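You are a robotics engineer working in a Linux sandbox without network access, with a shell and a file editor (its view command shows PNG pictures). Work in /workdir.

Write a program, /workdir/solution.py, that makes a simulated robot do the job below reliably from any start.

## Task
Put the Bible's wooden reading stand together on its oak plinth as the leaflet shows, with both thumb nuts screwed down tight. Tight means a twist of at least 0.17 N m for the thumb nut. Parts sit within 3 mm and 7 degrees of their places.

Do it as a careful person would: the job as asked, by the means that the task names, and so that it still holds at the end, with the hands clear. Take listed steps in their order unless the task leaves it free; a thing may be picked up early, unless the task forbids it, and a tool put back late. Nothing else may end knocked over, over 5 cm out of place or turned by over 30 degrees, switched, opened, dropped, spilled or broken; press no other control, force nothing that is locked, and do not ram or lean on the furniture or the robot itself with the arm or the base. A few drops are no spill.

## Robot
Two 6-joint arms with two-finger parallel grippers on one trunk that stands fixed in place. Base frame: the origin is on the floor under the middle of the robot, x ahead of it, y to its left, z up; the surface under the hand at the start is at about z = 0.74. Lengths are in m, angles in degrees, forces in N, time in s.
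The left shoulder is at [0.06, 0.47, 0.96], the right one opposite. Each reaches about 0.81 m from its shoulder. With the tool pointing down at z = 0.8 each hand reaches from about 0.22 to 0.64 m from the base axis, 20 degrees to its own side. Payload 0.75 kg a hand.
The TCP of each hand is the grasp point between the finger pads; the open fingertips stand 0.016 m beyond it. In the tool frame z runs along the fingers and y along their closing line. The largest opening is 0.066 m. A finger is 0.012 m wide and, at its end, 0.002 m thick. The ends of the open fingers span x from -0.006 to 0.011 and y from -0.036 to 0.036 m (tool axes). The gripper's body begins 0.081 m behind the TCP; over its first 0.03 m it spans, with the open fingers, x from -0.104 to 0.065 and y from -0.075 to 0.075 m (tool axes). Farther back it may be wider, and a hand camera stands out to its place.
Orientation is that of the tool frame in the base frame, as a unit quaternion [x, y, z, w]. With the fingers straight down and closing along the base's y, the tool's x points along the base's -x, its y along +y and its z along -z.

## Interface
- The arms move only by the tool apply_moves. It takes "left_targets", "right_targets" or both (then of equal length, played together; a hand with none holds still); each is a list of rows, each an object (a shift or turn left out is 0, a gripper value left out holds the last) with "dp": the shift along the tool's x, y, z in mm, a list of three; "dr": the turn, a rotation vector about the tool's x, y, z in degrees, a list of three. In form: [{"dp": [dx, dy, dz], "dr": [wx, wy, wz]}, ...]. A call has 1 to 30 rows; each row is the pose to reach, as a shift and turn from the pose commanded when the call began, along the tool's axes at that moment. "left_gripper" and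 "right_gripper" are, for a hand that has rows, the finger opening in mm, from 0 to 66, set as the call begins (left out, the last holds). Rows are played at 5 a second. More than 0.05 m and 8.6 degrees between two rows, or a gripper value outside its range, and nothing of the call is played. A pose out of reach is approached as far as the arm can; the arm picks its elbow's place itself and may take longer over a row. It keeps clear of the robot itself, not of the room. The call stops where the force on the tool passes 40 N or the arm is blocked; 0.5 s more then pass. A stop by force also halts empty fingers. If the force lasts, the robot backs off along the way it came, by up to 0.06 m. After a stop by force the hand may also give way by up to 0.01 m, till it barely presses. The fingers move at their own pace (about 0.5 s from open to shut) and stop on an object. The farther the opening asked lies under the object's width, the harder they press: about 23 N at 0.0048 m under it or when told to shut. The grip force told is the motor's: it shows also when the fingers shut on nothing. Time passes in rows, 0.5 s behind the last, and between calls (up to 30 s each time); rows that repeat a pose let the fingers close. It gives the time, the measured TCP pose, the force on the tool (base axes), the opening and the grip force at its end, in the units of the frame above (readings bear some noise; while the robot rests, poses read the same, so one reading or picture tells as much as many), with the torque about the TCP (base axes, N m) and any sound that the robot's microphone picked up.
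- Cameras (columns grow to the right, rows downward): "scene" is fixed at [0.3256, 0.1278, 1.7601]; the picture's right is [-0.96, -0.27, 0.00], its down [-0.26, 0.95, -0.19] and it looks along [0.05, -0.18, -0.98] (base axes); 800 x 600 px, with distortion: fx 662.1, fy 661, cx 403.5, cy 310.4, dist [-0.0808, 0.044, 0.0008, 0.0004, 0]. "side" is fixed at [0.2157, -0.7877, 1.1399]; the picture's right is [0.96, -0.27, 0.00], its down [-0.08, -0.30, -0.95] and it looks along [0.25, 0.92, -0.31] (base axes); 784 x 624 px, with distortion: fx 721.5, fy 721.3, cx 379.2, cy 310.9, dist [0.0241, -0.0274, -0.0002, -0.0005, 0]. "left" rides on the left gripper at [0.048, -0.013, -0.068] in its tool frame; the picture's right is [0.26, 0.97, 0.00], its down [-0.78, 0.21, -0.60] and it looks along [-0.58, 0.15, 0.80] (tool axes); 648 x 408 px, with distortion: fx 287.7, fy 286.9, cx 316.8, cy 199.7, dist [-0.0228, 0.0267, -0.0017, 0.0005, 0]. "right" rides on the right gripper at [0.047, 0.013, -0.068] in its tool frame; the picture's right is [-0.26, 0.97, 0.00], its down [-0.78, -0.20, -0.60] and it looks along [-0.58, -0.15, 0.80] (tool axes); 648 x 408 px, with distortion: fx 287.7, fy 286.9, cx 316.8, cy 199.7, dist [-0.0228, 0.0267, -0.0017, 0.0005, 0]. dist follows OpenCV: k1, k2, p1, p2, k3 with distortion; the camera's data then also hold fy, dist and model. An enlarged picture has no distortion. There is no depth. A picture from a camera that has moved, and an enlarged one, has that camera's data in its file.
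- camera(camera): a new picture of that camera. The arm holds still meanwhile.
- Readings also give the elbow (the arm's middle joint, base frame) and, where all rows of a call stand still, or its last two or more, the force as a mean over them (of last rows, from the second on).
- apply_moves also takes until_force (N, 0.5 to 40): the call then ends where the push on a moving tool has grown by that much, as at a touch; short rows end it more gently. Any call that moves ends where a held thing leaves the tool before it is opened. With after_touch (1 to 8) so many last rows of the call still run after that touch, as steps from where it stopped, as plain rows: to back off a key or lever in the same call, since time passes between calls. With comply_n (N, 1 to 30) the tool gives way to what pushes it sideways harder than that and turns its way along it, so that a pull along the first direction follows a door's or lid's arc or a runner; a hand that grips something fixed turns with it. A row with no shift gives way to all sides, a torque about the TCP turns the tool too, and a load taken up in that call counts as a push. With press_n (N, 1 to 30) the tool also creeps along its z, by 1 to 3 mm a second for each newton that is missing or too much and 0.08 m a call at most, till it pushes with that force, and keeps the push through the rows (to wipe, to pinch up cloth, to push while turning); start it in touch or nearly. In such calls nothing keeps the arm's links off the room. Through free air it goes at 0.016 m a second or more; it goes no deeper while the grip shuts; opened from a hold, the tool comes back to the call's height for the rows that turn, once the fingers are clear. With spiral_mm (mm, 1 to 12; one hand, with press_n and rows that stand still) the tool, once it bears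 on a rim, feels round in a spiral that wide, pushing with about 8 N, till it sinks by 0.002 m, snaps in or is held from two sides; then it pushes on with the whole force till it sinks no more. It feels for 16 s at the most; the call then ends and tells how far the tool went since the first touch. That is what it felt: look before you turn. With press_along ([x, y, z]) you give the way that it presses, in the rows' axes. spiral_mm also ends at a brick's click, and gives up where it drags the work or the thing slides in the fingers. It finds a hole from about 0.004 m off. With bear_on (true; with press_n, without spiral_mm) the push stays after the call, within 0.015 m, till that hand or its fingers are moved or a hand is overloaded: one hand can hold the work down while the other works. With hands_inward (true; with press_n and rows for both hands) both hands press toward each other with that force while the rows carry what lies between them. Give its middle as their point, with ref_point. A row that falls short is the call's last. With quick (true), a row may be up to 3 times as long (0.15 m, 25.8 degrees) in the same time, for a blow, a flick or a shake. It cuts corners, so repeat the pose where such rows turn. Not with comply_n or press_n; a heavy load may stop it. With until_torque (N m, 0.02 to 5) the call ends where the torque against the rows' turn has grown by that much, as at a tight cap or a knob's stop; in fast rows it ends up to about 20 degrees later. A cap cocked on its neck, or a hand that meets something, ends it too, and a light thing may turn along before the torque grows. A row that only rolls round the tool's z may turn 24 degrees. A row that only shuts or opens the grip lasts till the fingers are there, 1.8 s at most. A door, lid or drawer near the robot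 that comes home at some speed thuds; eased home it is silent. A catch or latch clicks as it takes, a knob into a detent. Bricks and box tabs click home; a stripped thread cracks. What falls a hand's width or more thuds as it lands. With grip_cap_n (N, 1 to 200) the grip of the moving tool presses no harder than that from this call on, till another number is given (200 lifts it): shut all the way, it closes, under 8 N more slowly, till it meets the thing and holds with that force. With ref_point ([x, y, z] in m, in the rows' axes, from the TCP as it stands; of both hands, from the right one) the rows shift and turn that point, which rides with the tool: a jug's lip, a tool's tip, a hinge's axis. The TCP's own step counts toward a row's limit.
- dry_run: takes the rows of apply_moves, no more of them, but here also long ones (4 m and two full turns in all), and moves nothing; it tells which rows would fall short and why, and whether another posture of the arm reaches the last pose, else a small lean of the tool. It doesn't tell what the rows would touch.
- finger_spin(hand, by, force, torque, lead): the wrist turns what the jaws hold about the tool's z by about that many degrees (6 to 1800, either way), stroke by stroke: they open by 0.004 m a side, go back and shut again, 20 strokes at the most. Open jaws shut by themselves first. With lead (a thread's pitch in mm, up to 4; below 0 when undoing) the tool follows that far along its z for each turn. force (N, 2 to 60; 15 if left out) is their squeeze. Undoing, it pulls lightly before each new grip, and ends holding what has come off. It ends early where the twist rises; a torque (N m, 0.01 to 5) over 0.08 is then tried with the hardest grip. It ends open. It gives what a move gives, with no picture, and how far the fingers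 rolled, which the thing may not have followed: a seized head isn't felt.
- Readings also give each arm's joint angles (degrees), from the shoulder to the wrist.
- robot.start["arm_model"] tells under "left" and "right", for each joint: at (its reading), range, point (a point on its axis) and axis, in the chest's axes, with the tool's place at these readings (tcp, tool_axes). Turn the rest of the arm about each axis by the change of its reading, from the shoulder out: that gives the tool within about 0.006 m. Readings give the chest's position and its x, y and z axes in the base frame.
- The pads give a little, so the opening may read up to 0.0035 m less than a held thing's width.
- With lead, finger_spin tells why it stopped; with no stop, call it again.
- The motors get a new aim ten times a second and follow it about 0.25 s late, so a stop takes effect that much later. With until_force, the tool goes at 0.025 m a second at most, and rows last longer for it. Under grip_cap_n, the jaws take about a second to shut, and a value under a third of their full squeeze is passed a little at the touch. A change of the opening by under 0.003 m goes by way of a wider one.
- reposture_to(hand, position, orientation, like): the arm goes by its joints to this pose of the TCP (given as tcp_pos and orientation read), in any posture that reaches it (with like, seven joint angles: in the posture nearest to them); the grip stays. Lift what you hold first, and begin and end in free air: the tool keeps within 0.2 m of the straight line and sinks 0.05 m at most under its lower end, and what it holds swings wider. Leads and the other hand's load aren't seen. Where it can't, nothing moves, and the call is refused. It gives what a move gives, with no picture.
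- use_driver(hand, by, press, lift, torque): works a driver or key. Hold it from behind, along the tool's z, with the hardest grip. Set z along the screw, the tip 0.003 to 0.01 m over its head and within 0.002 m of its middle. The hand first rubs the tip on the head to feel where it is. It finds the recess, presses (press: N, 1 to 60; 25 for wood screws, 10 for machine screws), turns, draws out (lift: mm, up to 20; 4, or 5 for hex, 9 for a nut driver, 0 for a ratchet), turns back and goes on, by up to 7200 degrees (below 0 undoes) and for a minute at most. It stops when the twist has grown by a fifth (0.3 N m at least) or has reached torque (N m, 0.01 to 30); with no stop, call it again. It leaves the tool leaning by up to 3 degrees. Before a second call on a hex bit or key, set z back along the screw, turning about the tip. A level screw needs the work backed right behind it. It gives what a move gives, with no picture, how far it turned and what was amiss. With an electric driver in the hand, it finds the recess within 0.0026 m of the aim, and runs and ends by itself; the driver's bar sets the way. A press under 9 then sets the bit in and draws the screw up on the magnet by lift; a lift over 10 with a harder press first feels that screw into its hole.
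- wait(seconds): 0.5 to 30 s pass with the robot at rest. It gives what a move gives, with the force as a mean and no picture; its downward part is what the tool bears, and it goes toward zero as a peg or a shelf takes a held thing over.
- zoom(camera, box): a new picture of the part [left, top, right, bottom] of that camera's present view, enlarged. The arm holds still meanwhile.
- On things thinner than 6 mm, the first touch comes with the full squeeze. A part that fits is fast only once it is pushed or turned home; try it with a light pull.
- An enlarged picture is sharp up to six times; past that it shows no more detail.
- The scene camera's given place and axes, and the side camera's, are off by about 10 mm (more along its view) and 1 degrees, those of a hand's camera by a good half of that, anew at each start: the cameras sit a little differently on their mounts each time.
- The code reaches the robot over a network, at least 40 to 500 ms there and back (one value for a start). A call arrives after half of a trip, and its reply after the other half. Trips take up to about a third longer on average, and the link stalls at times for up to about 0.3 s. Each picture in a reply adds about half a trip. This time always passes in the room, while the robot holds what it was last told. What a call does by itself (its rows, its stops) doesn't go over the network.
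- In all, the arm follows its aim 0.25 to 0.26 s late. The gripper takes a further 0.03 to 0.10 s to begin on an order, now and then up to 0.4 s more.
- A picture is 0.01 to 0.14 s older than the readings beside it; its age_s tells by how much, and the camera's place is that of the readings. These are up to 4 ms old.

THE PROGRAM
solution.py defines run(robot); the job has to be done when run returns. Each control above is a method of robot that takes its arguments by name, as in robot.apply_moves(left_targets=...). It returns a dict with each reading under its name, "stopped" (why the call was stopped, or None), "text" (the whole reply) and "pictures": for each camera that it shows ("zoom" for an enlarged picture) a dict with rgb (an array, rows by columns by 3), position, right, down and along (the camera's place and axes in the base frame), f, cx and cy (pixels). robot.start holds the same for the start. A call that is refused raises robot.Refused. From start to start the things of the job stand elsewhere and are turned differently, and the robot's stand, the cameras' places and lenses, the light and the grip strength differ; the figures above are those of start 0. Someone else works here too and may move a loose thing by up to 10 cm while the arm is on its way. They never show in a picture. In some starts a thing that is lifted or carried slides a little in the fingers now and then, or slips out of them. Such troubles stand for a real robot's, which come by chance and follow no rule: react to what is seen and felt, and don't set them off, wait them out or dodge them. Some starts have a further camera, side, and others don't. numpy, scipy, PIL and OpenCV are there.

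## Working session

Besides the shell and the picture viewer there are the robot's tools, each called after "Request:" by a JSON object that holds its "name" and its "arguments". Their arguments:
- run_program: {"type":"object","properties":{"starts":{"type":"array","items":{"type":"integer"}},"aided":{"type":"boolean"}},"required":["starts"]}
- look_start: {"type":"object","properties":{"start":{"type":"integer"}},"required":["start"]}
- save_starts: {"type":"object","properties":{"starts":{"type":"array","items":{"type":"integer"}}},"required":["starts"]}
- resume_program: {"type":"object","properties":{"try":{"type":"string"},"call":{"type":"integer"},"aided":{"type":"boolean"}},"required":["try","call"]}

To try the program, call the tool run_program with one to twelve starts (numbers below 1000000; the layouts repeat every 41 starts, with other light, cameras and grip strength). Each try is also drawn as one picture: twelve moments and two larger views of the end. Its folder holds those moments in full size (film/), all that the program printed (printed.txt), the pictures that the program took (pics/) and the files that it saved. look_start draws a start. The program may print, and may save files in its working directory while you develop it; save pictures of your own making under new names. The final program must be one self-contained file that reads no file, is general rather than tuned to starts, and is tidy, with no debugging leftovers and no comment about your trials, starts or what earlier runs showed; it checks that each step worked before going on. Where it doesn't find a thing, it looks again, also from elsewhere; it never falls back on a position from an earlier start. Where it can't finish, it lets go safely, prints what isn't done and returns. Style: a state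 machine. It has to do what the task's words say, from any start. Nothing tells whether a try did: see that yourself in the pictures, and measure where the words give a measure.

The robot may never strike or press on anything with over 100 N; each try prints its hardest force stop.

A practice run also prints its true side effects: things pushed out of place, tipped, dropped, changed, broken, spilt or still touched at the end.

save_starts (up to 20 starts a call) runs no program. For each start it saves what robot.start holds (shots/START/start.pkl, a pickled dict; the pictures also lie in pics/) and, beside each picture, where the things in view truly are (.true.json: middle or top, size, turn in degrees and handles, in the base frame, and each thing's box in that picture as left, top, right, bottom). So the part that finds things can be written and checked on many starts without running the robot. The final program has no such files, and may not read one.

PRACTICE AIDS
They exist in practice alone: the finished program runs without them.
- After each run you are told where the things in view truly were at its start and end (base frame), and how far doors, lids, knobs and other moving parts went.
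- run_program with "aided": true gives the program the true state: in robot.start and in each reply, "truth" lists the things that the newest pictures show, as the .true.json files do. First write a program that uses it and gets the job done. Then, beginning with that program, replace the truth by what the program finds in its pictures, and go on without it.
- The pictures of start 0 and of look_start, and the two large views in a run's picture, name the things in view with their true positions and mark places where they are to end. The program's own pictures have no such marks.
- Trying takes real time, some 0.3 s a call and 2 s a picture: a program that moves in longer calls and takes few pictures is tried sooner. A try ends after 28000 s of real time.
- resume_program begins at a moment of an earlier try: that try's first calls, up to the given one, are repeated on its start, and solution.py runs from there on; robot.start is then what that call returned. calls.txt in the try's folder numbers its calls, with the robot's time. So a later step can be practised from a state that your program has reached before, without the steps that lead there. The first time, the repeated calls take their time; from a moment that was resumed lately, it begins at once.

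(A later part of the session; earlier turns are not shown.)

```bash
cd /workdir; ls; ls src dev; wc -l src/* dev/*.py
```

```text
dev
dump.py
pics
runs
shots
solution.py
src
start0
dev:
__pycache__
exp1.py
exp2.py
exp3.py
exp4.py
exp5.py
kin0.py
lay.py
lib.py
mot0.py
pfit.py
plot.py
t1.py
t2.py
t3.py

src:
a_geom.py
b_shape.py
c_parts.py
d_fit.py
   87 src/a_geom.py
   91 src/b_shape.py
   24 src/c_parts.py
  247 src/d_fit.py
   25 dev/exp1.py
   22 dev/exp2.py
   22 dev/exp3.py
   19 dev/exp4.py
   20 dev/exp5.py
   40 dev/kin0.py
   16 dev/lay.py
   30 dev/lib.py
   62 dev/mot0.py
   36 dev/pfit.py
   21 dev/plot.py
   11 dev/t1.py
   19 dev/t2.py
   23 dev/t3.py
  815 total
```

```bash
cd /workdir; cat src/a_geom.py src/b_shape.py src/c_parts.py src/d_fit.py
```

```text
import re

import cv2
import numpy as np
from scipy.spatial import ConvexHull
from scipy.spatial.transform import Rotation

MM = 0.001
DEG = np.pi / 180
EX, EY, EZ = np.eye(3)


# ---------------------------------------------------------------- geometry

def frame(rotation=None, place=(0, 0, 0)):
    pose = np.eye(4)
    if rotation is not None:
        pose[:3, :3] = rotation
    pose[:3, 3] = place
    return pose


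def shift(x=0.0, y=0.0, z=0.0):
    return frame(None, (x, y, z))


def turn(vector):
    return Rotation.from_rotvec(vector).as_matrix()


def turn_vector(rotation):
    return Rotation.from_matrix(rotation).as_rotvec()


def spin(axis, angle, about=(0, 0, 0)):
    """The motion that turns by an angle round an axis through a point."""
    rotation = turn(np.asarray(axis, float) * angle)
    return frame(rotation, about - rotation @ about)


def inverse(pose):
    return frame(pose[:3, :3].T, -pose[:3, :3].T @ pose[:3, 3])


def carry(pose, points):
    return np.asarray(points, float) @ pose[:3, :3].T + pose[:3, 3]


def unit(vectors):
    vectors = np.asarray(vectors, float)
    return vectors / (np.linalg.norm(vectors, axis=-1, keepdims=True) + 1e-12)


def length(vector):
    return float(np.linalg.norm(vector))


def wrap(angle, period=2 * np.pi):
    return (angle + period / 2) % period - period / 2


def heading(vector):
    return float(np.arctan2(vector[1], vector[0]))


def flat_pose(x, y, z, yaw):
    return frame(turn(EZ * yaw), (x, y, z))


def between(a, b, share):
    rotation = a[:3, :3] @ turn(share * turn_vector(a[:3, :3].T @ b[:3, :3]))
    return frame(rotation, a[:3, 3] + share * (b[:3, 3] - a[:3, 3]))


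def apart(a, b):
    """Distance and angle between two poses."""
    return length(a[:3, 3] - b[:3, 3]), length(turn_vector(a[:3, :3].T @ b[:3, :3]))


def raised(pose, height):
    return shift(z=height) @ pose


def across(axis):
    """Two unit vectors at right angles to an axis and to each other."""
    first = unit(np.cross(axis, EX if abs(axis[0]) < 0.8 else EY))
    return first, np.cross(axis, first)


# ------------------------------------------------------------------ shapes

MAT, OAK, WALNUT, BRASS, WHITE, BLACK = range(6)
# Each material as (log red/green, log green/blue, log brightness).
COLOURS = np.array([(-0.14, 0.03, 0.0), (0.28, 0.45, 0.0), (0.33, 0.2, -0.55),
                    (0.2, 0.95, 0.0), (0.0, 0.0, 0.35), (-0.02, -0.03, -0.95)])


class Shape:
    """A thing as convex solids, which hide what is behind, and as edges. Built in mm."""

    def __init__(self, material):
        self.material = material
        self.solids, self.cones = [], []
        self.points, self.tangents, self.pits = (np.zeros((0, 3)) for _ in range(3))

    def solid(self, corners, material=None):
        corners = np.asarray(corners, float) * MM
        planes = np.unique(ConvexHull(corners).equations.round(7), axis=0)
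        middle = corners.mean(0)
        radius = np.linalg.norm(corners - middle, axis=1).max()
        self.solids.append((planes, middle, radius, material or self.material, corners))

    def edge(self, points, tangents, pits):
        self.points = np.vstack([self.points, points * MM])
        self.tangents = np.vstack([self.tangents, np.broadcast_to(tangents, points.shape)])
        self.pits = np.vstack([self.pits, np.broadcast_to(pits, points.shape)])

    def line(self, a, b, pit=(0, 0, 0), spacing=2.5):
        """A straight edge; pit points to its darker side where it is the rim of a hollow."""
        a, b = np.array(a, float), np.array(b, float)
        count = max(1, round(length(b - a) / spacing))
        self.edge(a + np.outer((np.arange(count) + 0.5) / count, b - a), unit(b - a), pit)

    def ring(self, centre, axis, radius, pit=False):
        u, v = across(axis)
        angles = np.linspace(0, 2 * np.pi, max(16, round(radius * 3)), endpoint=False)
        out = np.outer(np.cos(angles), u) + np.outer(np.sin(angles), v)
        self.edge(centre + radius * out, np.cross(axis, out), -out * pit)

    def box(self, low, high):
        (x0, y0, z0), (x1, y1, z1) = low, high
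        outline = [(x0, y0), (x1, y0), (x1, y1), (x0, y1)]
        self.solid([(x, y, z) for x, y in outline for z in (z0, z1)])
        for a, b in zip(outline, outline[1:] + outline[:1]):
            self.line((*a, z0), (*b, z0))
            self.line((*a, z1), (*b, z1))
            self.line((*a, z0), (*a, z1))

    def slot(self, x, y, z, half_x, half_y):
        outline = [(-half_x, -half_y), (half_x, -half_y), (half_x, half_y), (-half_x, half_y)]
        for a, b in zip(outline, outline[1:] + outline[:1]):
            inward = -unit((a[0] + b[0], a[1] + b[1], 0))
            self.line((x + a[0], y + a[1], z), (x + b[0], y + b[1], z), inward)

    def turned(self, foot, axis, profile, material=None, rings=()):
        """A round body from (place along the axis, radius) pairs."""
        u, v = across(axis)
        angles = np.arange(16) * np.pi / 8
        out = np.outer(np.cos(angles), u) + np.outer(np.sin(angles), v)
        for (s0, r0), (s1, r1) in zip(profile, profile[1:]):
            a, b = foot + axis * s0, foot + axis * s1
            if s1 > s0:
                self.solid(np.vstack([a + r0 * out, b + r1 * out]), material)
                self.cones.append((a * MM, b * MM, r0 * MM, r1 * MM))
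        for s, radius in profile:
            if s in rings:
                self.ring(foot + axis * s, axis, radius)

    def edges(self, eye):
        """Points, tangents and pit sides of all edges, with the outlines seen from eye."""
        points, tangents = [self.points], [self.tangents]
        for a, b, r0, r1 in self.cones:
            height, axis = length(b - a), unit(b - a)
            level = (eye - a) @ axis
            out = eye - a - level * axis
            cosine = (r0 + (r1 - r0) * level / height) / (length(out) + 1e-9)
            if abs(cosine) > 0.95:
                continue
            count = max(1, round(height / min(3 * MM, max(1.2 * MM, height / 20))))
            shares = (np.arange(count) + 0.5) / count
            for sign in (1, -1):
                way = cosine * unit(out) + sign * np.sqrt(1 - cosine ** 2) * np.cross(axis, unit(out))
                start, end = a + r0 * way, b + r1 * way
                points.append(start + np.outer(shares, end - start))
                tangents.append(np.tile(unit(end - start), (count, 1)))
        points = np.vstack(points)
        pits = np.vstack([self.pits, np.zeros((len(points) - len(self.pits), 3))])
        return points, np.vstack(tangents), pits


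STUDS = [(-102, -58), (102, -58)]


def plinth_shape():
    shape = Shape(OAK)
    shape.box((-120, -80, 0), (120, 80, 18))
    for x in (-85, 85):
        shape.slot(x, 20, 18, 7.5, 41.5)
    for x, y in STUDS:
        shape.turned(np.array([x, y, 0]), EZ, [(18, 3), (42, 3), (44, 1.8)], BRASS, rings=(44,))
    return shape


def ledge_shape():
    shape = Shape(WALNUT)
    shape.box((-120, -19, 0), (120, 19, 14))
    for x in (-102, -40, 40, 102):
        shape.ring(np.array([x, 0, 14]), EZ, 4.5, pit=True)
    return shape


PLINTH, LEDGE = plinth_shape(), ledge_shape()


# ----------------------------------------------- fitting shapes to pictures

class Slack:
    """What is unknown about a pose: shifts along and turns round three axes at a pivot."""

    def __init__(self, pivot, millimetres, degrees, axes=np.eye(3)):
        self.pivot, self.axes = np.array(pivot, float), axes
        self.scale = np.r_[np.ones(3) * millimetres * MM, np.ones(3) * degrees * DEG]
        self.value = np.zeros(6)
        self.spread = np.ones(6)

    def motion(self):
        step = self.value * self.scale
        rotation = turn(self.axes @ step[3:])
        return frame(rotation, self.pivot + self.axes @ step[:3] - rotation @ self.pivot)

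    def effect(self, points, gradients):
        """How the measures with these gradients at these points change with each unknown."""
        arms = points - carry(self.motion(), self.pivot)
        return np.hstack([gradients @ self.axes, np.cross(arms, gradients) @ self.axes]) * self.scale


class Placed:
    """Something with a guessed pose, moved by its slacks from the first to the last."""

    def __init__(self, guess, slacks=()):
        self.guess, self.slacks = guess, list(slacks)

    @property
    def pose(self):
        pose = self.guess
        for slack in self.slacks:
            pose = slack.motion() @ pose
        return pose


class Body(Placed):
    """A shape in the room. One that is not measured only hides others."""

    def __init__(self, shape, guess, slacks=(), measured=True, margin=0.0):
        super().__init__(guess, slacks)
        self.shape, self.measured, self.margin = shape, measured, margin
        self.support, self.seen = 0.0, 0.0


class View(Placed):
    """A picture, with the pose that its camera is thought to have."""

    def __init__(self, picture, guess=None, slacks=()):
        axes = np.array([picture["right"], picture["down"], picture["along"]], float).T
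        self.told = frame(turn(turn_vector(axes)), picture["position"])
        super().__init__(self.told if guess is None else guess, slacks)
        self.focal = np.array([picture["f"], picture.get("fy", picture["f"])], float)
        self.centre = np.array([picture["cx"], picture["cy"]], float)
        self.distortion = np.array(picture.get("dist", np.zeros(5)), float)
        self.rgb = cv2.GaussianBlur(np.asarray(picture["rgb"], np.float32), (0, 0), 0.6)
        self.size = np.array(self.rgb.shape[1::-1])

    def pixels(self, local):
        """Pixels of points given in the camera's frame; far off for those out of its field."""
        depth = np.maximum(local[..., 2], 1e-4)
        x, y = local[..., 0] / depth, local[..., 1] / depth
        k1, k2, p1, p2, k3 = self.distortion
        r2 = np.minimum(x * x + y * y, 2.5)
        radial = 1 + r2 * (k1 + r2 * (k2 + r2 * k3))
        bent = np.stack([x * radial + 2 * p1 * x * y + p2 * (r2 + 2 * x * x),
                         y * radial + 2 * p2 * x * y + p1 * (r2 + 2 * y * y)], -1)
        return np.clip(bent * self.focal + self.centre, -1e4, 1e4)

    def project(self, points):
        return self.pixels(carry(inverse(self.pose), points))

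    def inside(self, pixels, border=3):
        return np.all((pixels >= border) & (pixels <= self.size - 1 - border), axis=-1)

    def sample(self, pixels):
        pixels = pixels.astype(np.float32)
        return cv2.remap(self.rgb, pixels[..., 0], pixels[..., 1], cv2.INTER_LINEAR,
                         borderMode=cv2.BORDER_REPLICATE)


def tones(rgb):
    """Colours as (log red/green, log green/blue, log brightness)."""
    logs = np.log(rgb + 8)
    return np.stack([logs[..., 0] - logs[..., 1], logs[..., 1] - logs[..., 2],
                     np.log(rgb.mean(-1) + 8)], -1)


def cast(eye, targets, bodies, shrink=0.0):
    """For rays from eye through targets: the first hit's range (1 at the target), material, normal."""
    reach = np.full(len(targets), np.inf)
    material = np.full(len(targets), MAT)
    normal = np.zeros((len(targets), 3))
    for body in bodies:
        pose = body.pose
        origin = carry(inverse(pose), eye)
        rays = (targets - eye) @ pose[:3, :3]
        ways = unit(rays)
        for planes, middle, radius, stuff, _ in body.shape.solids:
            offset = middle - origin
            near = np.flatnonzero(offset @ offset - (ways @ offset) ** 2 < (radius + body.margin) ** 2)
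            if not len(near):
                continue
            slopes = rays[near] @ planes[:, :3].T + 1e-12
            ranges = -(planes[:, :3] @ origin + planes[:, 3] + shrink - body.margin) / slopes
            entries = np.where(slopes < 0, ranges, -np.inf)
            entry = entries.max(1)
            hit = (entry < np.where(slopes > 0, ranges, np.inf).min(1)) & (entry > 0) & (entry < reach[near])
            reach[near[hit]], material[near[hit]] = entry[hit], stuff
            normal[near[hit]] = planes[entries[hit].argmax(1), :3] @ pose[:3, :3].T
    return reach, material, normal


class Edges:
    """The model edges that a view should show, and the picture's edges near each of them."""

    CHOICES = 4

    def __init__(self, view, bodies, slacks, radius):
        self.view = view
        camera = view.pose
        eye = camera[:3, 3]
        parts = []
        for index, body in enumerate(bodies):
            if body.measured:
                pose = body.pose
                points, tangents, pits = body.shape.edges(carry(inverse(pose), eye))
                parts.append(np.hstack([carry(pose, points), tangents @ pose[:3, :3].T,
                                        pits @ pose[:3, :3].T, np.full((len(points), 1), index)]))
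        table = np.vstack(parts)
        table = table[view.inside(view.project(table[:, :3]))]
        table = table[cast(eye, table[:, :3], bodies, 0.25 * MM)[0] > 1]
        points, tangents, pits = table[:, :3], table[:, 3:6], table[:, 6:9]
        distance = np.linalg.norm(points - eye, axis=1)
        outward = np.cross(unit(points - eye), tangents)
        squareness = np.linalg.norm(outward, axis=1)
        outward = unit(outward)
        aside = outward * np.maximum(0.7 * MM, 1.5 * distance / view.focal[0])[:, None]
        far_a, stuff_a, normal_a = cast(eye, points - aside, bodies)
        far_b, stuff_b, normal_b = cast(eye, points + aside, bodies)

        contrast = COLOURS[stuff_b] - COLOURS[stuff_a]
        differ = stuff_a != stuff_b
        pit = np.sum(pits * outward, 1)
        is_pit = ~differ & (np.abs(pit) > 0.15) & (stuff_a != MAT)
        gap = np.abs(np.minimum(far_a, 9) - np.minimum(far_b, 9)) * distance
        crease = ~differ & (stuff_a != MAT) & ((np.sum(normal_a * normal_b, 1) < 0.75) | (gap > 15 * MM))
        contrast[is_pit] = np.outer(-np.sign(pit[is_pit]), (0, 0, 0.3))
        weight = np.select([differ, is_pit, crease], [1.0, 0.6, 0.4]) * np.clip(squareness * 1.5, 0, 1)
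        own = np.array([body.shape.material for body in bodies])[table[:, 9].astype(int)]
        weight[((stuff_a == BLACK) | (stuff_b == BLACK)) != (own == BLACK)] = 0
        weight[(own == BLACK) & ~differ] = 0
        weight[np.minimum(far_a, far_b) < 1 - 8 * MM / distance] = 0

        keep = weight > 0.1
        points, tangents, outward = points[keep], tangents[keep], outward[keep]
        self.points, self.weight, self.contrast = points, weight[keep], contrast[keep]
        self.owner = table[keep, 9].astype(int)
        self.pixels = view.project(points)
        self.along = unit(view.project(points + 1e-4 * tangents) - self.pixels)
        self.normal = self.along[:, ::-1] * (1, -1)
        growth = np.sum((view.project(points + 1e-4 * outward) - self.pixels) * self.normal, 1) / 1e-4
        self.normal *= np.sign(growth)[:, None]
        gradients = outward * np.abs(growth)[:, None]
        self.jacobian = np.zeros((len(points), 6 * len(slacks)))
        for k, slack in enumerate(slacks):
            sign = np.array([(slack in body.slacks) - (slack in view.slacks) for body in bodies])
            self.jacobian[:, 6 * k:6 * k + 6] = slack.effect(points, gradients) * sign[self.owner, None]
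        self.offsets, self.strengths = self.search(radius)

    def search(self, radius):
        if not len(self.points):
            return np.zeros((0, self.CHOICES)), np.zeros((0, self.CHOICES))
        steps = np.arange(-radius - 3, radius + 4)
        line = self.pixels[:, None] + steps[:, None] * self.normal[:, None]
        rgb = sum(self.view.sample(line + t * self.along[:, None]) for t in (-2, -1, 0, 1, 2)) / 5
        tone = tones(rgb)
        slope = np.linalg.norm(rgb[:, 2:] - rgb[:, :-2], axis=2)
        before, here, after = slope[:, 1:-3], slope[:, 2:-2], slope[:, 3:-1]
        peak = (here >= before) & (here > after) & self.view.inside(line[:, 3:-3])
        refined = steps[3:-3] + 0.5 * (before - after) / np.minimum(before - 2 * here + after, -1e-6)
        change = (tone[:, 6:] + tone[:, 5:-1] - tone[:, :-6] - tone[:, 1:-5]) / 2
        sharp = tone[:, 4:-2, 2] - tone[:, 2:-4, 2]
        trust = np.where(np.abs(self.contrast[:, 2:]) > 0.7, (1, 1, 0.3), (1, 1, 0.08))
        template = self.contrast * trust
        match = np.einsum("nsc,nc->ns", change, template) / (np.sum(template * self.contrast, 1) + 1e-9)[:, None]
        coloured = np.abs(self.contrast[:, :2]).sum(1) > 0
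        shading = np.where(self.contrast[:, 2:] == 0, np.abs(sharp), sharp * np.sign(self.contrast[:, 2:]))
        strength = np.where(coloured[:, None], np.minimum(match * 1.6, 1) * np.minimum(here / 14, 1),
                            (shading - 0.03) / 0.14)
        strength = np.clip(strength, 0, 1) * peak
        rank = strength * (0.7 + 0.3 * here / (here.max(1, keepdims=True) + 1e-9))
        best = np.argsort(-rank * (1 - 0.3 * np.abs(steps[3:-3]) / radius), axis=1)[:, :self.CHOICES]
        return np.take_along_axis(refined * peak, best, 1), np.take_along_axis(rank, best, 1)


def settle(jacobian, weight, offsets, strengths, values, starts, widths):
    """Pulls each start to the nearest pose at which model and picture edges meet; gives the best."""
    size = len(values)
    steps = starts - values
    for width in widths:
        misses = offsets - (steps @ jacobian.T)[:, :, None]
        votes = strengths * np.exp(-0.5 * np.minimum((misses / width) ** 2, 40))
        total = votes.sum(2)
        miss = (votes * misses).sum(2) / total.clip(1e-9)
        trust = weight * total / (total + 0.2) / (2 * width ** 2)
        information = (jacobian.T * trust[:, None]) @ jacobian + np.eye(size)
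        pull = (trust * miss) @ jacobian - (values + steps)
        steps = steps + np.linalg.solve(information, pull[:, :, None])[:, :, 0]
    misses = offsets - (steps @ jacobian.T)[:, :, None]
    agreement = (strengths * np.exp(-0.5 * np.minimum((misses / max(1.5, widths[-1])) ** 2, 40))).max(2)
    best = np.argmax(agreement @ weight - 0.7 * np.sum((values + steps) ** 2, 1))
    return values + steps[best], agreement[best], information[best]


def fit(views, bodies, radius=30):
    """Moves the slacks of views and bodies till the shapes lie on the pictures' edges.

    Each body is left with how much of its edges was in sight (seen) and the share
    of those that the pictures bear out (support).
    """
    slacks = list(dict.fromkeys(s for placed in views + bodies for s in placed.slacks))
    random = np.random.default_rng(1)
    rounds = [r for r in (radius, radius // 2) if r > 8] + [8, 4]
    for number, reach in enumerate(rounds):
        found = [Edges(view, bodies, slacks, reach) for view in views]
        jacobian, weight, offsets, strengths, owner = (
            np.concatenate([getattr(edges, name) for edges in found])
            for name in ("jacobian", "weight", "offsets", "strengths", "owner"))
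        values = np.concatenate([slack.value for slack in slacks])
        starts = values[None]
        if reach > 8 and len(weight):
            scatter = random.normal(size=(15, len(values)))
            moved = np.sqrt(np.mean((scatter @ jacobian.T) ** 2))
            starts = np.vstack([starts, values + scatter * min(1.2, 0.45 * reach / (moved + 1e-9))])
        widths = np.geomspace(reach / 3.5, max(0.9, reach / 14), 9)
        values, agreement, information = settle(jacobian, weight, offsets, strengths, values, starts, widths)
        spread = np.sqrt(np.diag(np.linalg.inv(information)))
        for k, slack in enumerate(slacks):
            slack.value, slack.spread = values[6 * k:6 * k + 6], spread[6 * k:6 * k + 6]
    for index, body in enumerate(bodies):
        mine = owner == index
        body.seen = float(weight[mine].sum())
        body.support = float(agreement[mine] @ weight[mine]) / (body.seen + 1e-9)
    return found
```

```bash
cd /workdir; cat dev/lib.py dev/pfit.py dev/kin0.py dev/mot0.py dev/t3.py dev/lay.py
```

```text
import glob,pickle,sys,os
sys.path.insert(0,'/workdir/dev')
exec(''.join(open(f).read() for f in sorted(glob.glob('/workdir/src/[a-e]_*.py'))))
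from plot import panel,grid
np.set_printoptions(precision=3,suppress=True,linewidth=200)
def overlay(view,bodies,S=2,peaks=True,crop=False,gamma=.8):
    im=cv2.resize((255*(view.rgb[:,:,::-1]/255)**gamma).astype(np.uint8),None,fx=S,fy=S,interpolation=cv2.INTER_CUBIC)
    e=Edges(view,bodies,[],4)
    ag=(e.strengths*np.exp(-.5*(e.offsets/1.5)**2)).max(1) if len(e.points) else []
    for p,a in zip(e.pixels,ag):
        q=((p+.5)*S-.5)*16
        cv2.circle(im,(int(q[0]),int(q[1])),18,(255,60,0) if a>.4 else (0,0,255),-1,cv2.LINE_AA,4)
    if crop and len(e.points):
        lo=np.maximum((e.pixels.min(0)-15)*S,0).astype(int); hi=((e.pixels.max(0)+15)*S).astype(int); im=im[lo[1]:hi[1],lo[0]:hi[0]]
    return im
def load(f): return pickle.load(open(f,'rb'))[0]
def desc(T): return 'p%s r%s'%((T[:3,3]*1000).round(1),(turn_vector(T[:3,:3])/DEG).round(2))
def loadpng(f):
    import json
    p=json.load(open(f[:-4]+'.json')); p['rgb']=cv2.imread(f)[:,:,::-1]; return p
def ortho(view,T,xr,yr,S=6,step=10,gamma=.8):
    xs=np.arange(xr[0]*S,xr[1]*S)/S; ys=np.arange(yr[1]*S,yr[0]*S,-1)/S
    X,Y=np.meshgrid(xs,ys); pts=carry(T,np.stack([X,Y,0*X],-1)*MM)
    o=np.ascontiguousarray((255*(view.sample(view.project(pts))[:,:,::-1]/255)**gamma).astype(np.uint8)); g=o.copy()
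    for x in range(-300,301,step):
        cv2.line(g,((x-xr[0])*S,0),((x-xr[0])*S,9999),(255,0,0),1); cv2.line(g,(0,(yr[1]-x)*S),(9999,(yr[1]-x)*S),(255,0,0),1)
    o=cv2.addWeighted(o,.65,g,.35,0)
    for x in range(-300,301,step):
        cv2.putText(o,str(x),((x-xr[0])*S+2,12),0,.4,(0,0,160)); cv2.putText(o,str(x),(2,(yr[1]-x)*S-2),0,.4,(0,0,160))
    return o
from lib import *
from scipy.spatial import cKDTree
def pfit(params,free,scenes,iters=4,radius=4,first=12,sig=3.):
    """scenes: list of functions(params)->(views,bodies) keeping their slacks between calls"""
    params=dict(params); p0=dict(params)
    for it in range(iters):
        H=np.eye(len(free))/sig**2; g=-np.array([params[k]-p0[k] for k in free])/sig**2; sup=[]; res=[]
        for sc in scenes:
            views,bodies=sc(params); fit(views,bodies,first if it<2 else 8)
            sup.append(np.round([b.support for b in bodies if b.measured],2))
            slacks=list(dict.fromkeys(s for p in views+bodies for s in p.slacks))
            A=[];Bm=[];r=[];w=[]
            pert=[sc({**params,k:params[k]+1e-3})[1] for k in free]
            for v in views:
                e=Edges(v,bodies,slacks,radius+(4 if it<2 else 0))
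                if not len(e.points): continue
                wd=(3,2,1.2,1,1,1,1,1)[it]
                votes=e.strengths*np.exp(-.5*(e.offsets/wd)**2); tot=votes.sum(1)
                J=np.zeros((len(e.points),len(free))); eye=v.pose[:3,3]
                for i,b in enumerate(bodies):
                    m=e.owner==i
                    if not m.any(): continue
                    pts=lambda b:carry(b.pose,b.shape.edges(carry(inverse(b.pose),eye))[0])
                    base=pts(b); idx=cKDTree(base).query(e.points[m])[1]
                    for k in range(len(free)):
                        q=pts(pert[k][i])
                        if len(q)==len(base): J[m,k]=np.sum((v.project(q[idx])-v.project(base[idx]))*e.normal[m],1)/1e-3
                A.append(J);Bm.append(e.jacobian);r.append((votes*e.offsets).sum(1)/tot.clip(1e-9));w.append(e.weight*tot/(tot+.2))
            A,Bm,r,w=map(np.concatenate,(A,Bm,r,w)); z=np.concatenate([s.value for s in slacks])
            C=np.linalg.inv((Bm.T*w)@Bm+np.eye(len(z))); AB=(A.T*w)@Bm
            H+=(A.T*w)@A-AB@C@AB.T; g+=(A.T*w)@r-AB@C@((Bm.T*w)@r-z); res.append(np.sqrt((w*r*r).sum()/w.sum()))
        d=np.linalg.solve(H,g)
        for k,x in zip(free,d): params[k]+=x
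    sd=np.sqrt(np.diag(np.linalg.inv(H)))
    print({k:'%.2f+-%.2f'%(params[k],s) for k,s in zip(free,sd)}); print('rms',np.mean(res).round(2),'support',np.mean(np.concatenate(sup)).round(2))
    return params
import numpy as np
from scipy.spatial.transform import Rotation as Rot
IDX=[0,1,3,4,5,6]
def rotv(v): return Rot.from_rotvec(v).as_matrix()
def T_(R=np.eye(3),p=(0,0,0)):
    T=np.eye(4); T[:3,:3]=R; T[:3,3]=p; return T
def inv(T): return T_(T[:3,:3].T,-T[:3,:3].T@T[:3,3])
def Rx(a): c,s=np.cos(a),np.sin(a); return np.array([[1,0,0],[0,c,-s],[0,s,c]])
def Ry(a): c,s=np.cos(a),np.sin(a); return np.array([[c,0,s],[0,1,0],[-s,0,c]])
def Rz(a): c,s=np.cos(a),np.sin(a); return np.array([[c,-s,0],[s,c,0],[0,0,1]])
L1=np.hypot(.3,.06); A1=np.arctan2(.06,.3); L2=.3; L3=.2
def fk(h,q):
    s=1 if h=='right' else -1
    S=np.array([.06,-s*.47,.96])
    R=Rz(s*q[0]); e=S+R@Ry(q[1]+A1)@[0,0,L1]
    R=R@Ry(q[1]+q[2]); w=e+R@[0,0,L2]
    R=R@Rz(s*q[3])@Ry(q[4])@Rz(s*q[5])
    return T_(R,w+R@[0,0,L3])
def ik(h,T):
    s=1 if h=='right' else -1
    S=np.array([.06,-s*.47,.96])
    w=T[:3,3]-L3*T[:3,2]-S
    az=np.arctan2(w[1],w[0]); d=np.linalg.norm(w)
    b=np.arccos(np.clip((d*d-L1*L1-L2*L2)/(2*L1*L2),-1,1))
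    u=np.arctan2(np.hypot(w[0],w[1]),w[2])-np.arctan2(L2*np.sin(b),L1+L2*np.cos(b))
    M=(Rz(az)@Ry(u+b)).T@T[:3,:3]
    return np.array([s*az,u-A1,b+A1,s*np.arctan2(M[1,2],M[0,2]),np.arccos(np.clip(M[2,2],-1,1)),s*np.arctan2(M[2,1],-M[2,0])])
def readT(r,h): return T_(Rot.from_quat(r[h+'_orientation']).as_matrix(),r[h+'_tcp_pos'])
def readq(r,h): return np.radians(np.array(r[h+'_joint angles'])[IDX])
def row(A,B):
    D=inv(A)@B
    return {'dp':[float(x) for x in D[:3,3]*1000],'dr':[float(x) for x in np.degrees(Rot.from_matrix(D[:3,:3]).as_rotvec())]}
if __name__=='__main__':
    import pickle
    np.set_printoptions(precision=3,suppress=True,linewidth=200)
    for s in range(6):
        r=pickle.load(open(f'/workdir/shots/{s}/start.pkl','rb'))
        for h in('left','right'):
            q=np.radians(np.array(r['arm_model'][h]['at'])[IDX])
            print(h,row(readT(r,h),fk(h,q)).values().__repr__()[:0], np.array(list(row(readT(r,h),fk(h,q)).values())).ravel(), np.degrees(ik(h,readT(r,h))-q))
import sys; sys.path.insert(0,'/workdir/dev')
from kin0 import *
import cv2, pickle
np.set_printoptions(precision=4,suppress=True,linewidth=200)
DOWN=np.diag([-1,1,-1.])
PLAY=np.radians([.1,.85,.2,.12,.15,.15]); SAG=np.radians([0,.7,-.3,0,.8,0])
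def logR(R): return Rot.from_matrix(R).as_rotvec()
def between(A,B,t): return T_(A[:3,:3]@rotv(t*logR(A[:3,:3].T@B[:3,:3])),A[:3,3]+t*(B[:3,3]-A[:3,3]))
def gap(A,B): return np.linalg.norm(A[:3,3]-B[:3,3]),np.degrees(np.linalg.norm(logR(A[:3,:3].T@B[:3,:3])))
def toolR(yaw=0,tilt=0,az=0):
    a=np.radians(az)
    return rotv(np.radians(tilt)*np.array([np.sin(a),-np.cos(a),0]))@Rz(np.radians(yaw))@DOWN
class Arm:
    def __init__(s,robot,h):
        s.robot,s.h=robot,h; s.take(robot.start); s.sag=SAG.copy(); s.c=s.q-s.sag
    def take(s,r):
        s.r=r; s.T=readT(r,s.h); s.qr=readq(r,s.h); s.q=s.ik(s.T,s.qr)
    def ik(s,T,near):
        q=ik(s.h,T)
        alt=q.copy(); alt[3]+=np.pi; alt[4]*=-1; alt[5]+=np.pi
        out=[near+(x-near+np.pi)%(2*np.pi)-np.pi for x in (q,alt)]
        return min(out,key=lambda x:np.abs(x-near).sum())
    def play(s,poses,**k):
        q=s.q; c=s.c; C=fk(s.h,c); rows=[]; anchor=q.copy(); d=np.clip((c+s.sag-q)/PLAY,-1,1)
        for T in poses:
            q=s.ik(T,q); step=q-anchor; m=np.abs(step)>np.radians(.03)
            d=np.where(m,np.sign(step),d); anchor=np.where(m,q,anchor)
            c=q-s.sag+d*PLAY; rows.append(row(C,fk(s.h,c)))
        q0=s.q
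        r=s.robot.apply_moves(**{s.h+'_targets':rows},**k); s.take(r)
        if r['stopped'] or 'press_n' in k or 'comply_n' in k: s.c=s.q-s.sag
        else:
            s.c=c; moved=s.q-q0
            lo=s.q-c-PLAY; hi=s.q-c+PLAY
            new=np.clip(s.sag,lo,hi)
            new=np.where((moved*d>np.radians(.15)),s.q-c+d*PLAY,new)
            # joints that should have moved and did not
            short=(q-s.q)*d>np.radians(.03)
            new=np.where(short,s.q-c+d*PLAY,new)
            s.sag+=.8*(new-s.sag)
        return r
    def line(s,T,mm=25,deg=6,**k):
        while True:
            d,a=gap(s.T,T); n=int(max(1,np.ceil(d*1000/mm),np.ceil(a/deg)))
            ps=[between(s.T,T,(i+1)/n) for i in range(n)]
            if n<=28: return s.play(ps+[T],**k)
            r=s.play(ps[:28],**k)
            if r['stopped']: return r
    def goto(s,T,tol=.7,n=6,verbose=False,**k):
        r=s.line(T,**k); errs=[round(gap(s.T,T)[0]*1000,1)]
        for i in range(n):
            if errs[-1]<tol or r['stopped']: break
            r=s.play([T,T]); errs.append(round(gap(s.T,T)[0]*1000,1))
        if verbose: print(s.h,'goto',T[:3,3],[float(e) for e in errs],round(gap(s.T,T)[1],2),r['stopped'])
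        return r
    def grip(s,mm,n=3,**k):
        r=s.robot.apply_moves(**{s.h+'_targets':[{}]*n,s.h+'_gripper':mm},**k); s.take(r); return r
def snap(robot,cam,name,box=None):
    r=robot.camera(camera=cam) if box is None else robot.zoom(camera=cam,box=box)
    p=r['pictures'][cam if box is None else 'zoom']
    pickle.dump((p,r.get('truth')),open(name+'.pkl','wb')); cv2.imwrite(name+'.png',p['rgb'][:,:,::-1]); return p
def thing(r,name): return [t for t in r['truth'] if t['name']==name]
from pfit import *
# rough triangulation of finger corners from start 0, right camera
from scipy.optimize import least_squares
MOUNT={}
for h,s in(('right',1),('left',-1)):
    MOUNT[h]=frame(turn(turn_vector(np.array([[-.2559*s,.9667,0],[-.7757,-.2053*s,-.5967],[-.5769,-.1529*s,.8025]]).T)),(.0475,.0127*s,-.0675))
if __name__=='__main__':
  V={o:View(load(f'/workdir/runs/008_start0/f{o}.pkl'),MOUNT['right']) for o in(66,50,30,14)}
  obs={'A':[(66,-1,220,184),(66,1,415,139),(30,-1,270,173),(30,1,359,152),(14,-1,294,168),(14,1,335,158)],
     'B':[(66,-1,233,205),(66,1,416,162),(30,-1,279,194),(30,1,362,175),(14,-1,300,190)]}
  for n,ob in obs.items():
    f=lambda x:np.concatenate([V[o].project(np.array([x[0],s*(x[1]+o/2),x[2]])*MM)-(u,v) for o,s,u,v in ob])
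    r=least_squares(f,[0,0,10]); print(n,r.x,r.fun.round(1))
  def lines(pts,n):
    for z in(-10,-30):
      def f(x):
        out=[]
        for o,s,a,b in pts:
            p=V[o].project(np.array([x[0],s*(x[1]+o/2),z])*MM); d=unit(np.subtract(b,a)); out.append(d[0]*(p-a)[1]-d[1]*(p-a)[0])
        return out
      r=least_squares(f,[0,0]); print(n,z,r.x,r.fun.round(1))
  lines([(66,-1,(218,184),(0,318)),(66,1,(420,138),(648,177)),(30,-1,(267,173),(100,298)),(30,1,(364,151),(560,217)),(14,-1,(291,168),(130,295)),(14,1,(338,157),(495,228))],'outer')
  lines([(66,-1,(233,205),(198,408)),(66,1,(416,162),(541,408)),(30,-1,(279,194),(263,408)),(30,1,(362,175),(446,408)),(14,-1,(300,190),(295,408))],'inner')
import json,glob,pickle,numpy as np
def things(s):
    seen={}
    for f in glob.glob(f'/workdir/shots/{s}/pics/*.true.json'):
        for t in json.load(open(f))['things']: seen[(t['name'],tuple(t['centre']))]=t
    return list(seen.values())
if __name__=='__main__':
  odd=set()
  for s in range(40):
    T=things(s); g=lambda n:[t for t in T if t['name']==n]
    o=f'{s:2d} '
    for n in('notched side','page peg','round rail'):
        o+=n.split()[1][0].upper()+' '+' '.join('(%.2f %.2f %d%s)'%(*t['centre'][:2],t['yaw'],'*' if n=='round rail' and t['centre'][2]<.755 else '') for t in sorted(g(n),key=lambda t:t['centre'][1]))+' '
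    print(o.replace('0.','.'))
    for t in T: odd.add((t['name'],t['tilt'],tuple(t['foot_top_z']),tuple(t['size'])))
  print([o for o in sorted(odd) if o[0] in('notched side','page peg','round rail','thumb nut','ledge bar','oak plinth')])
```

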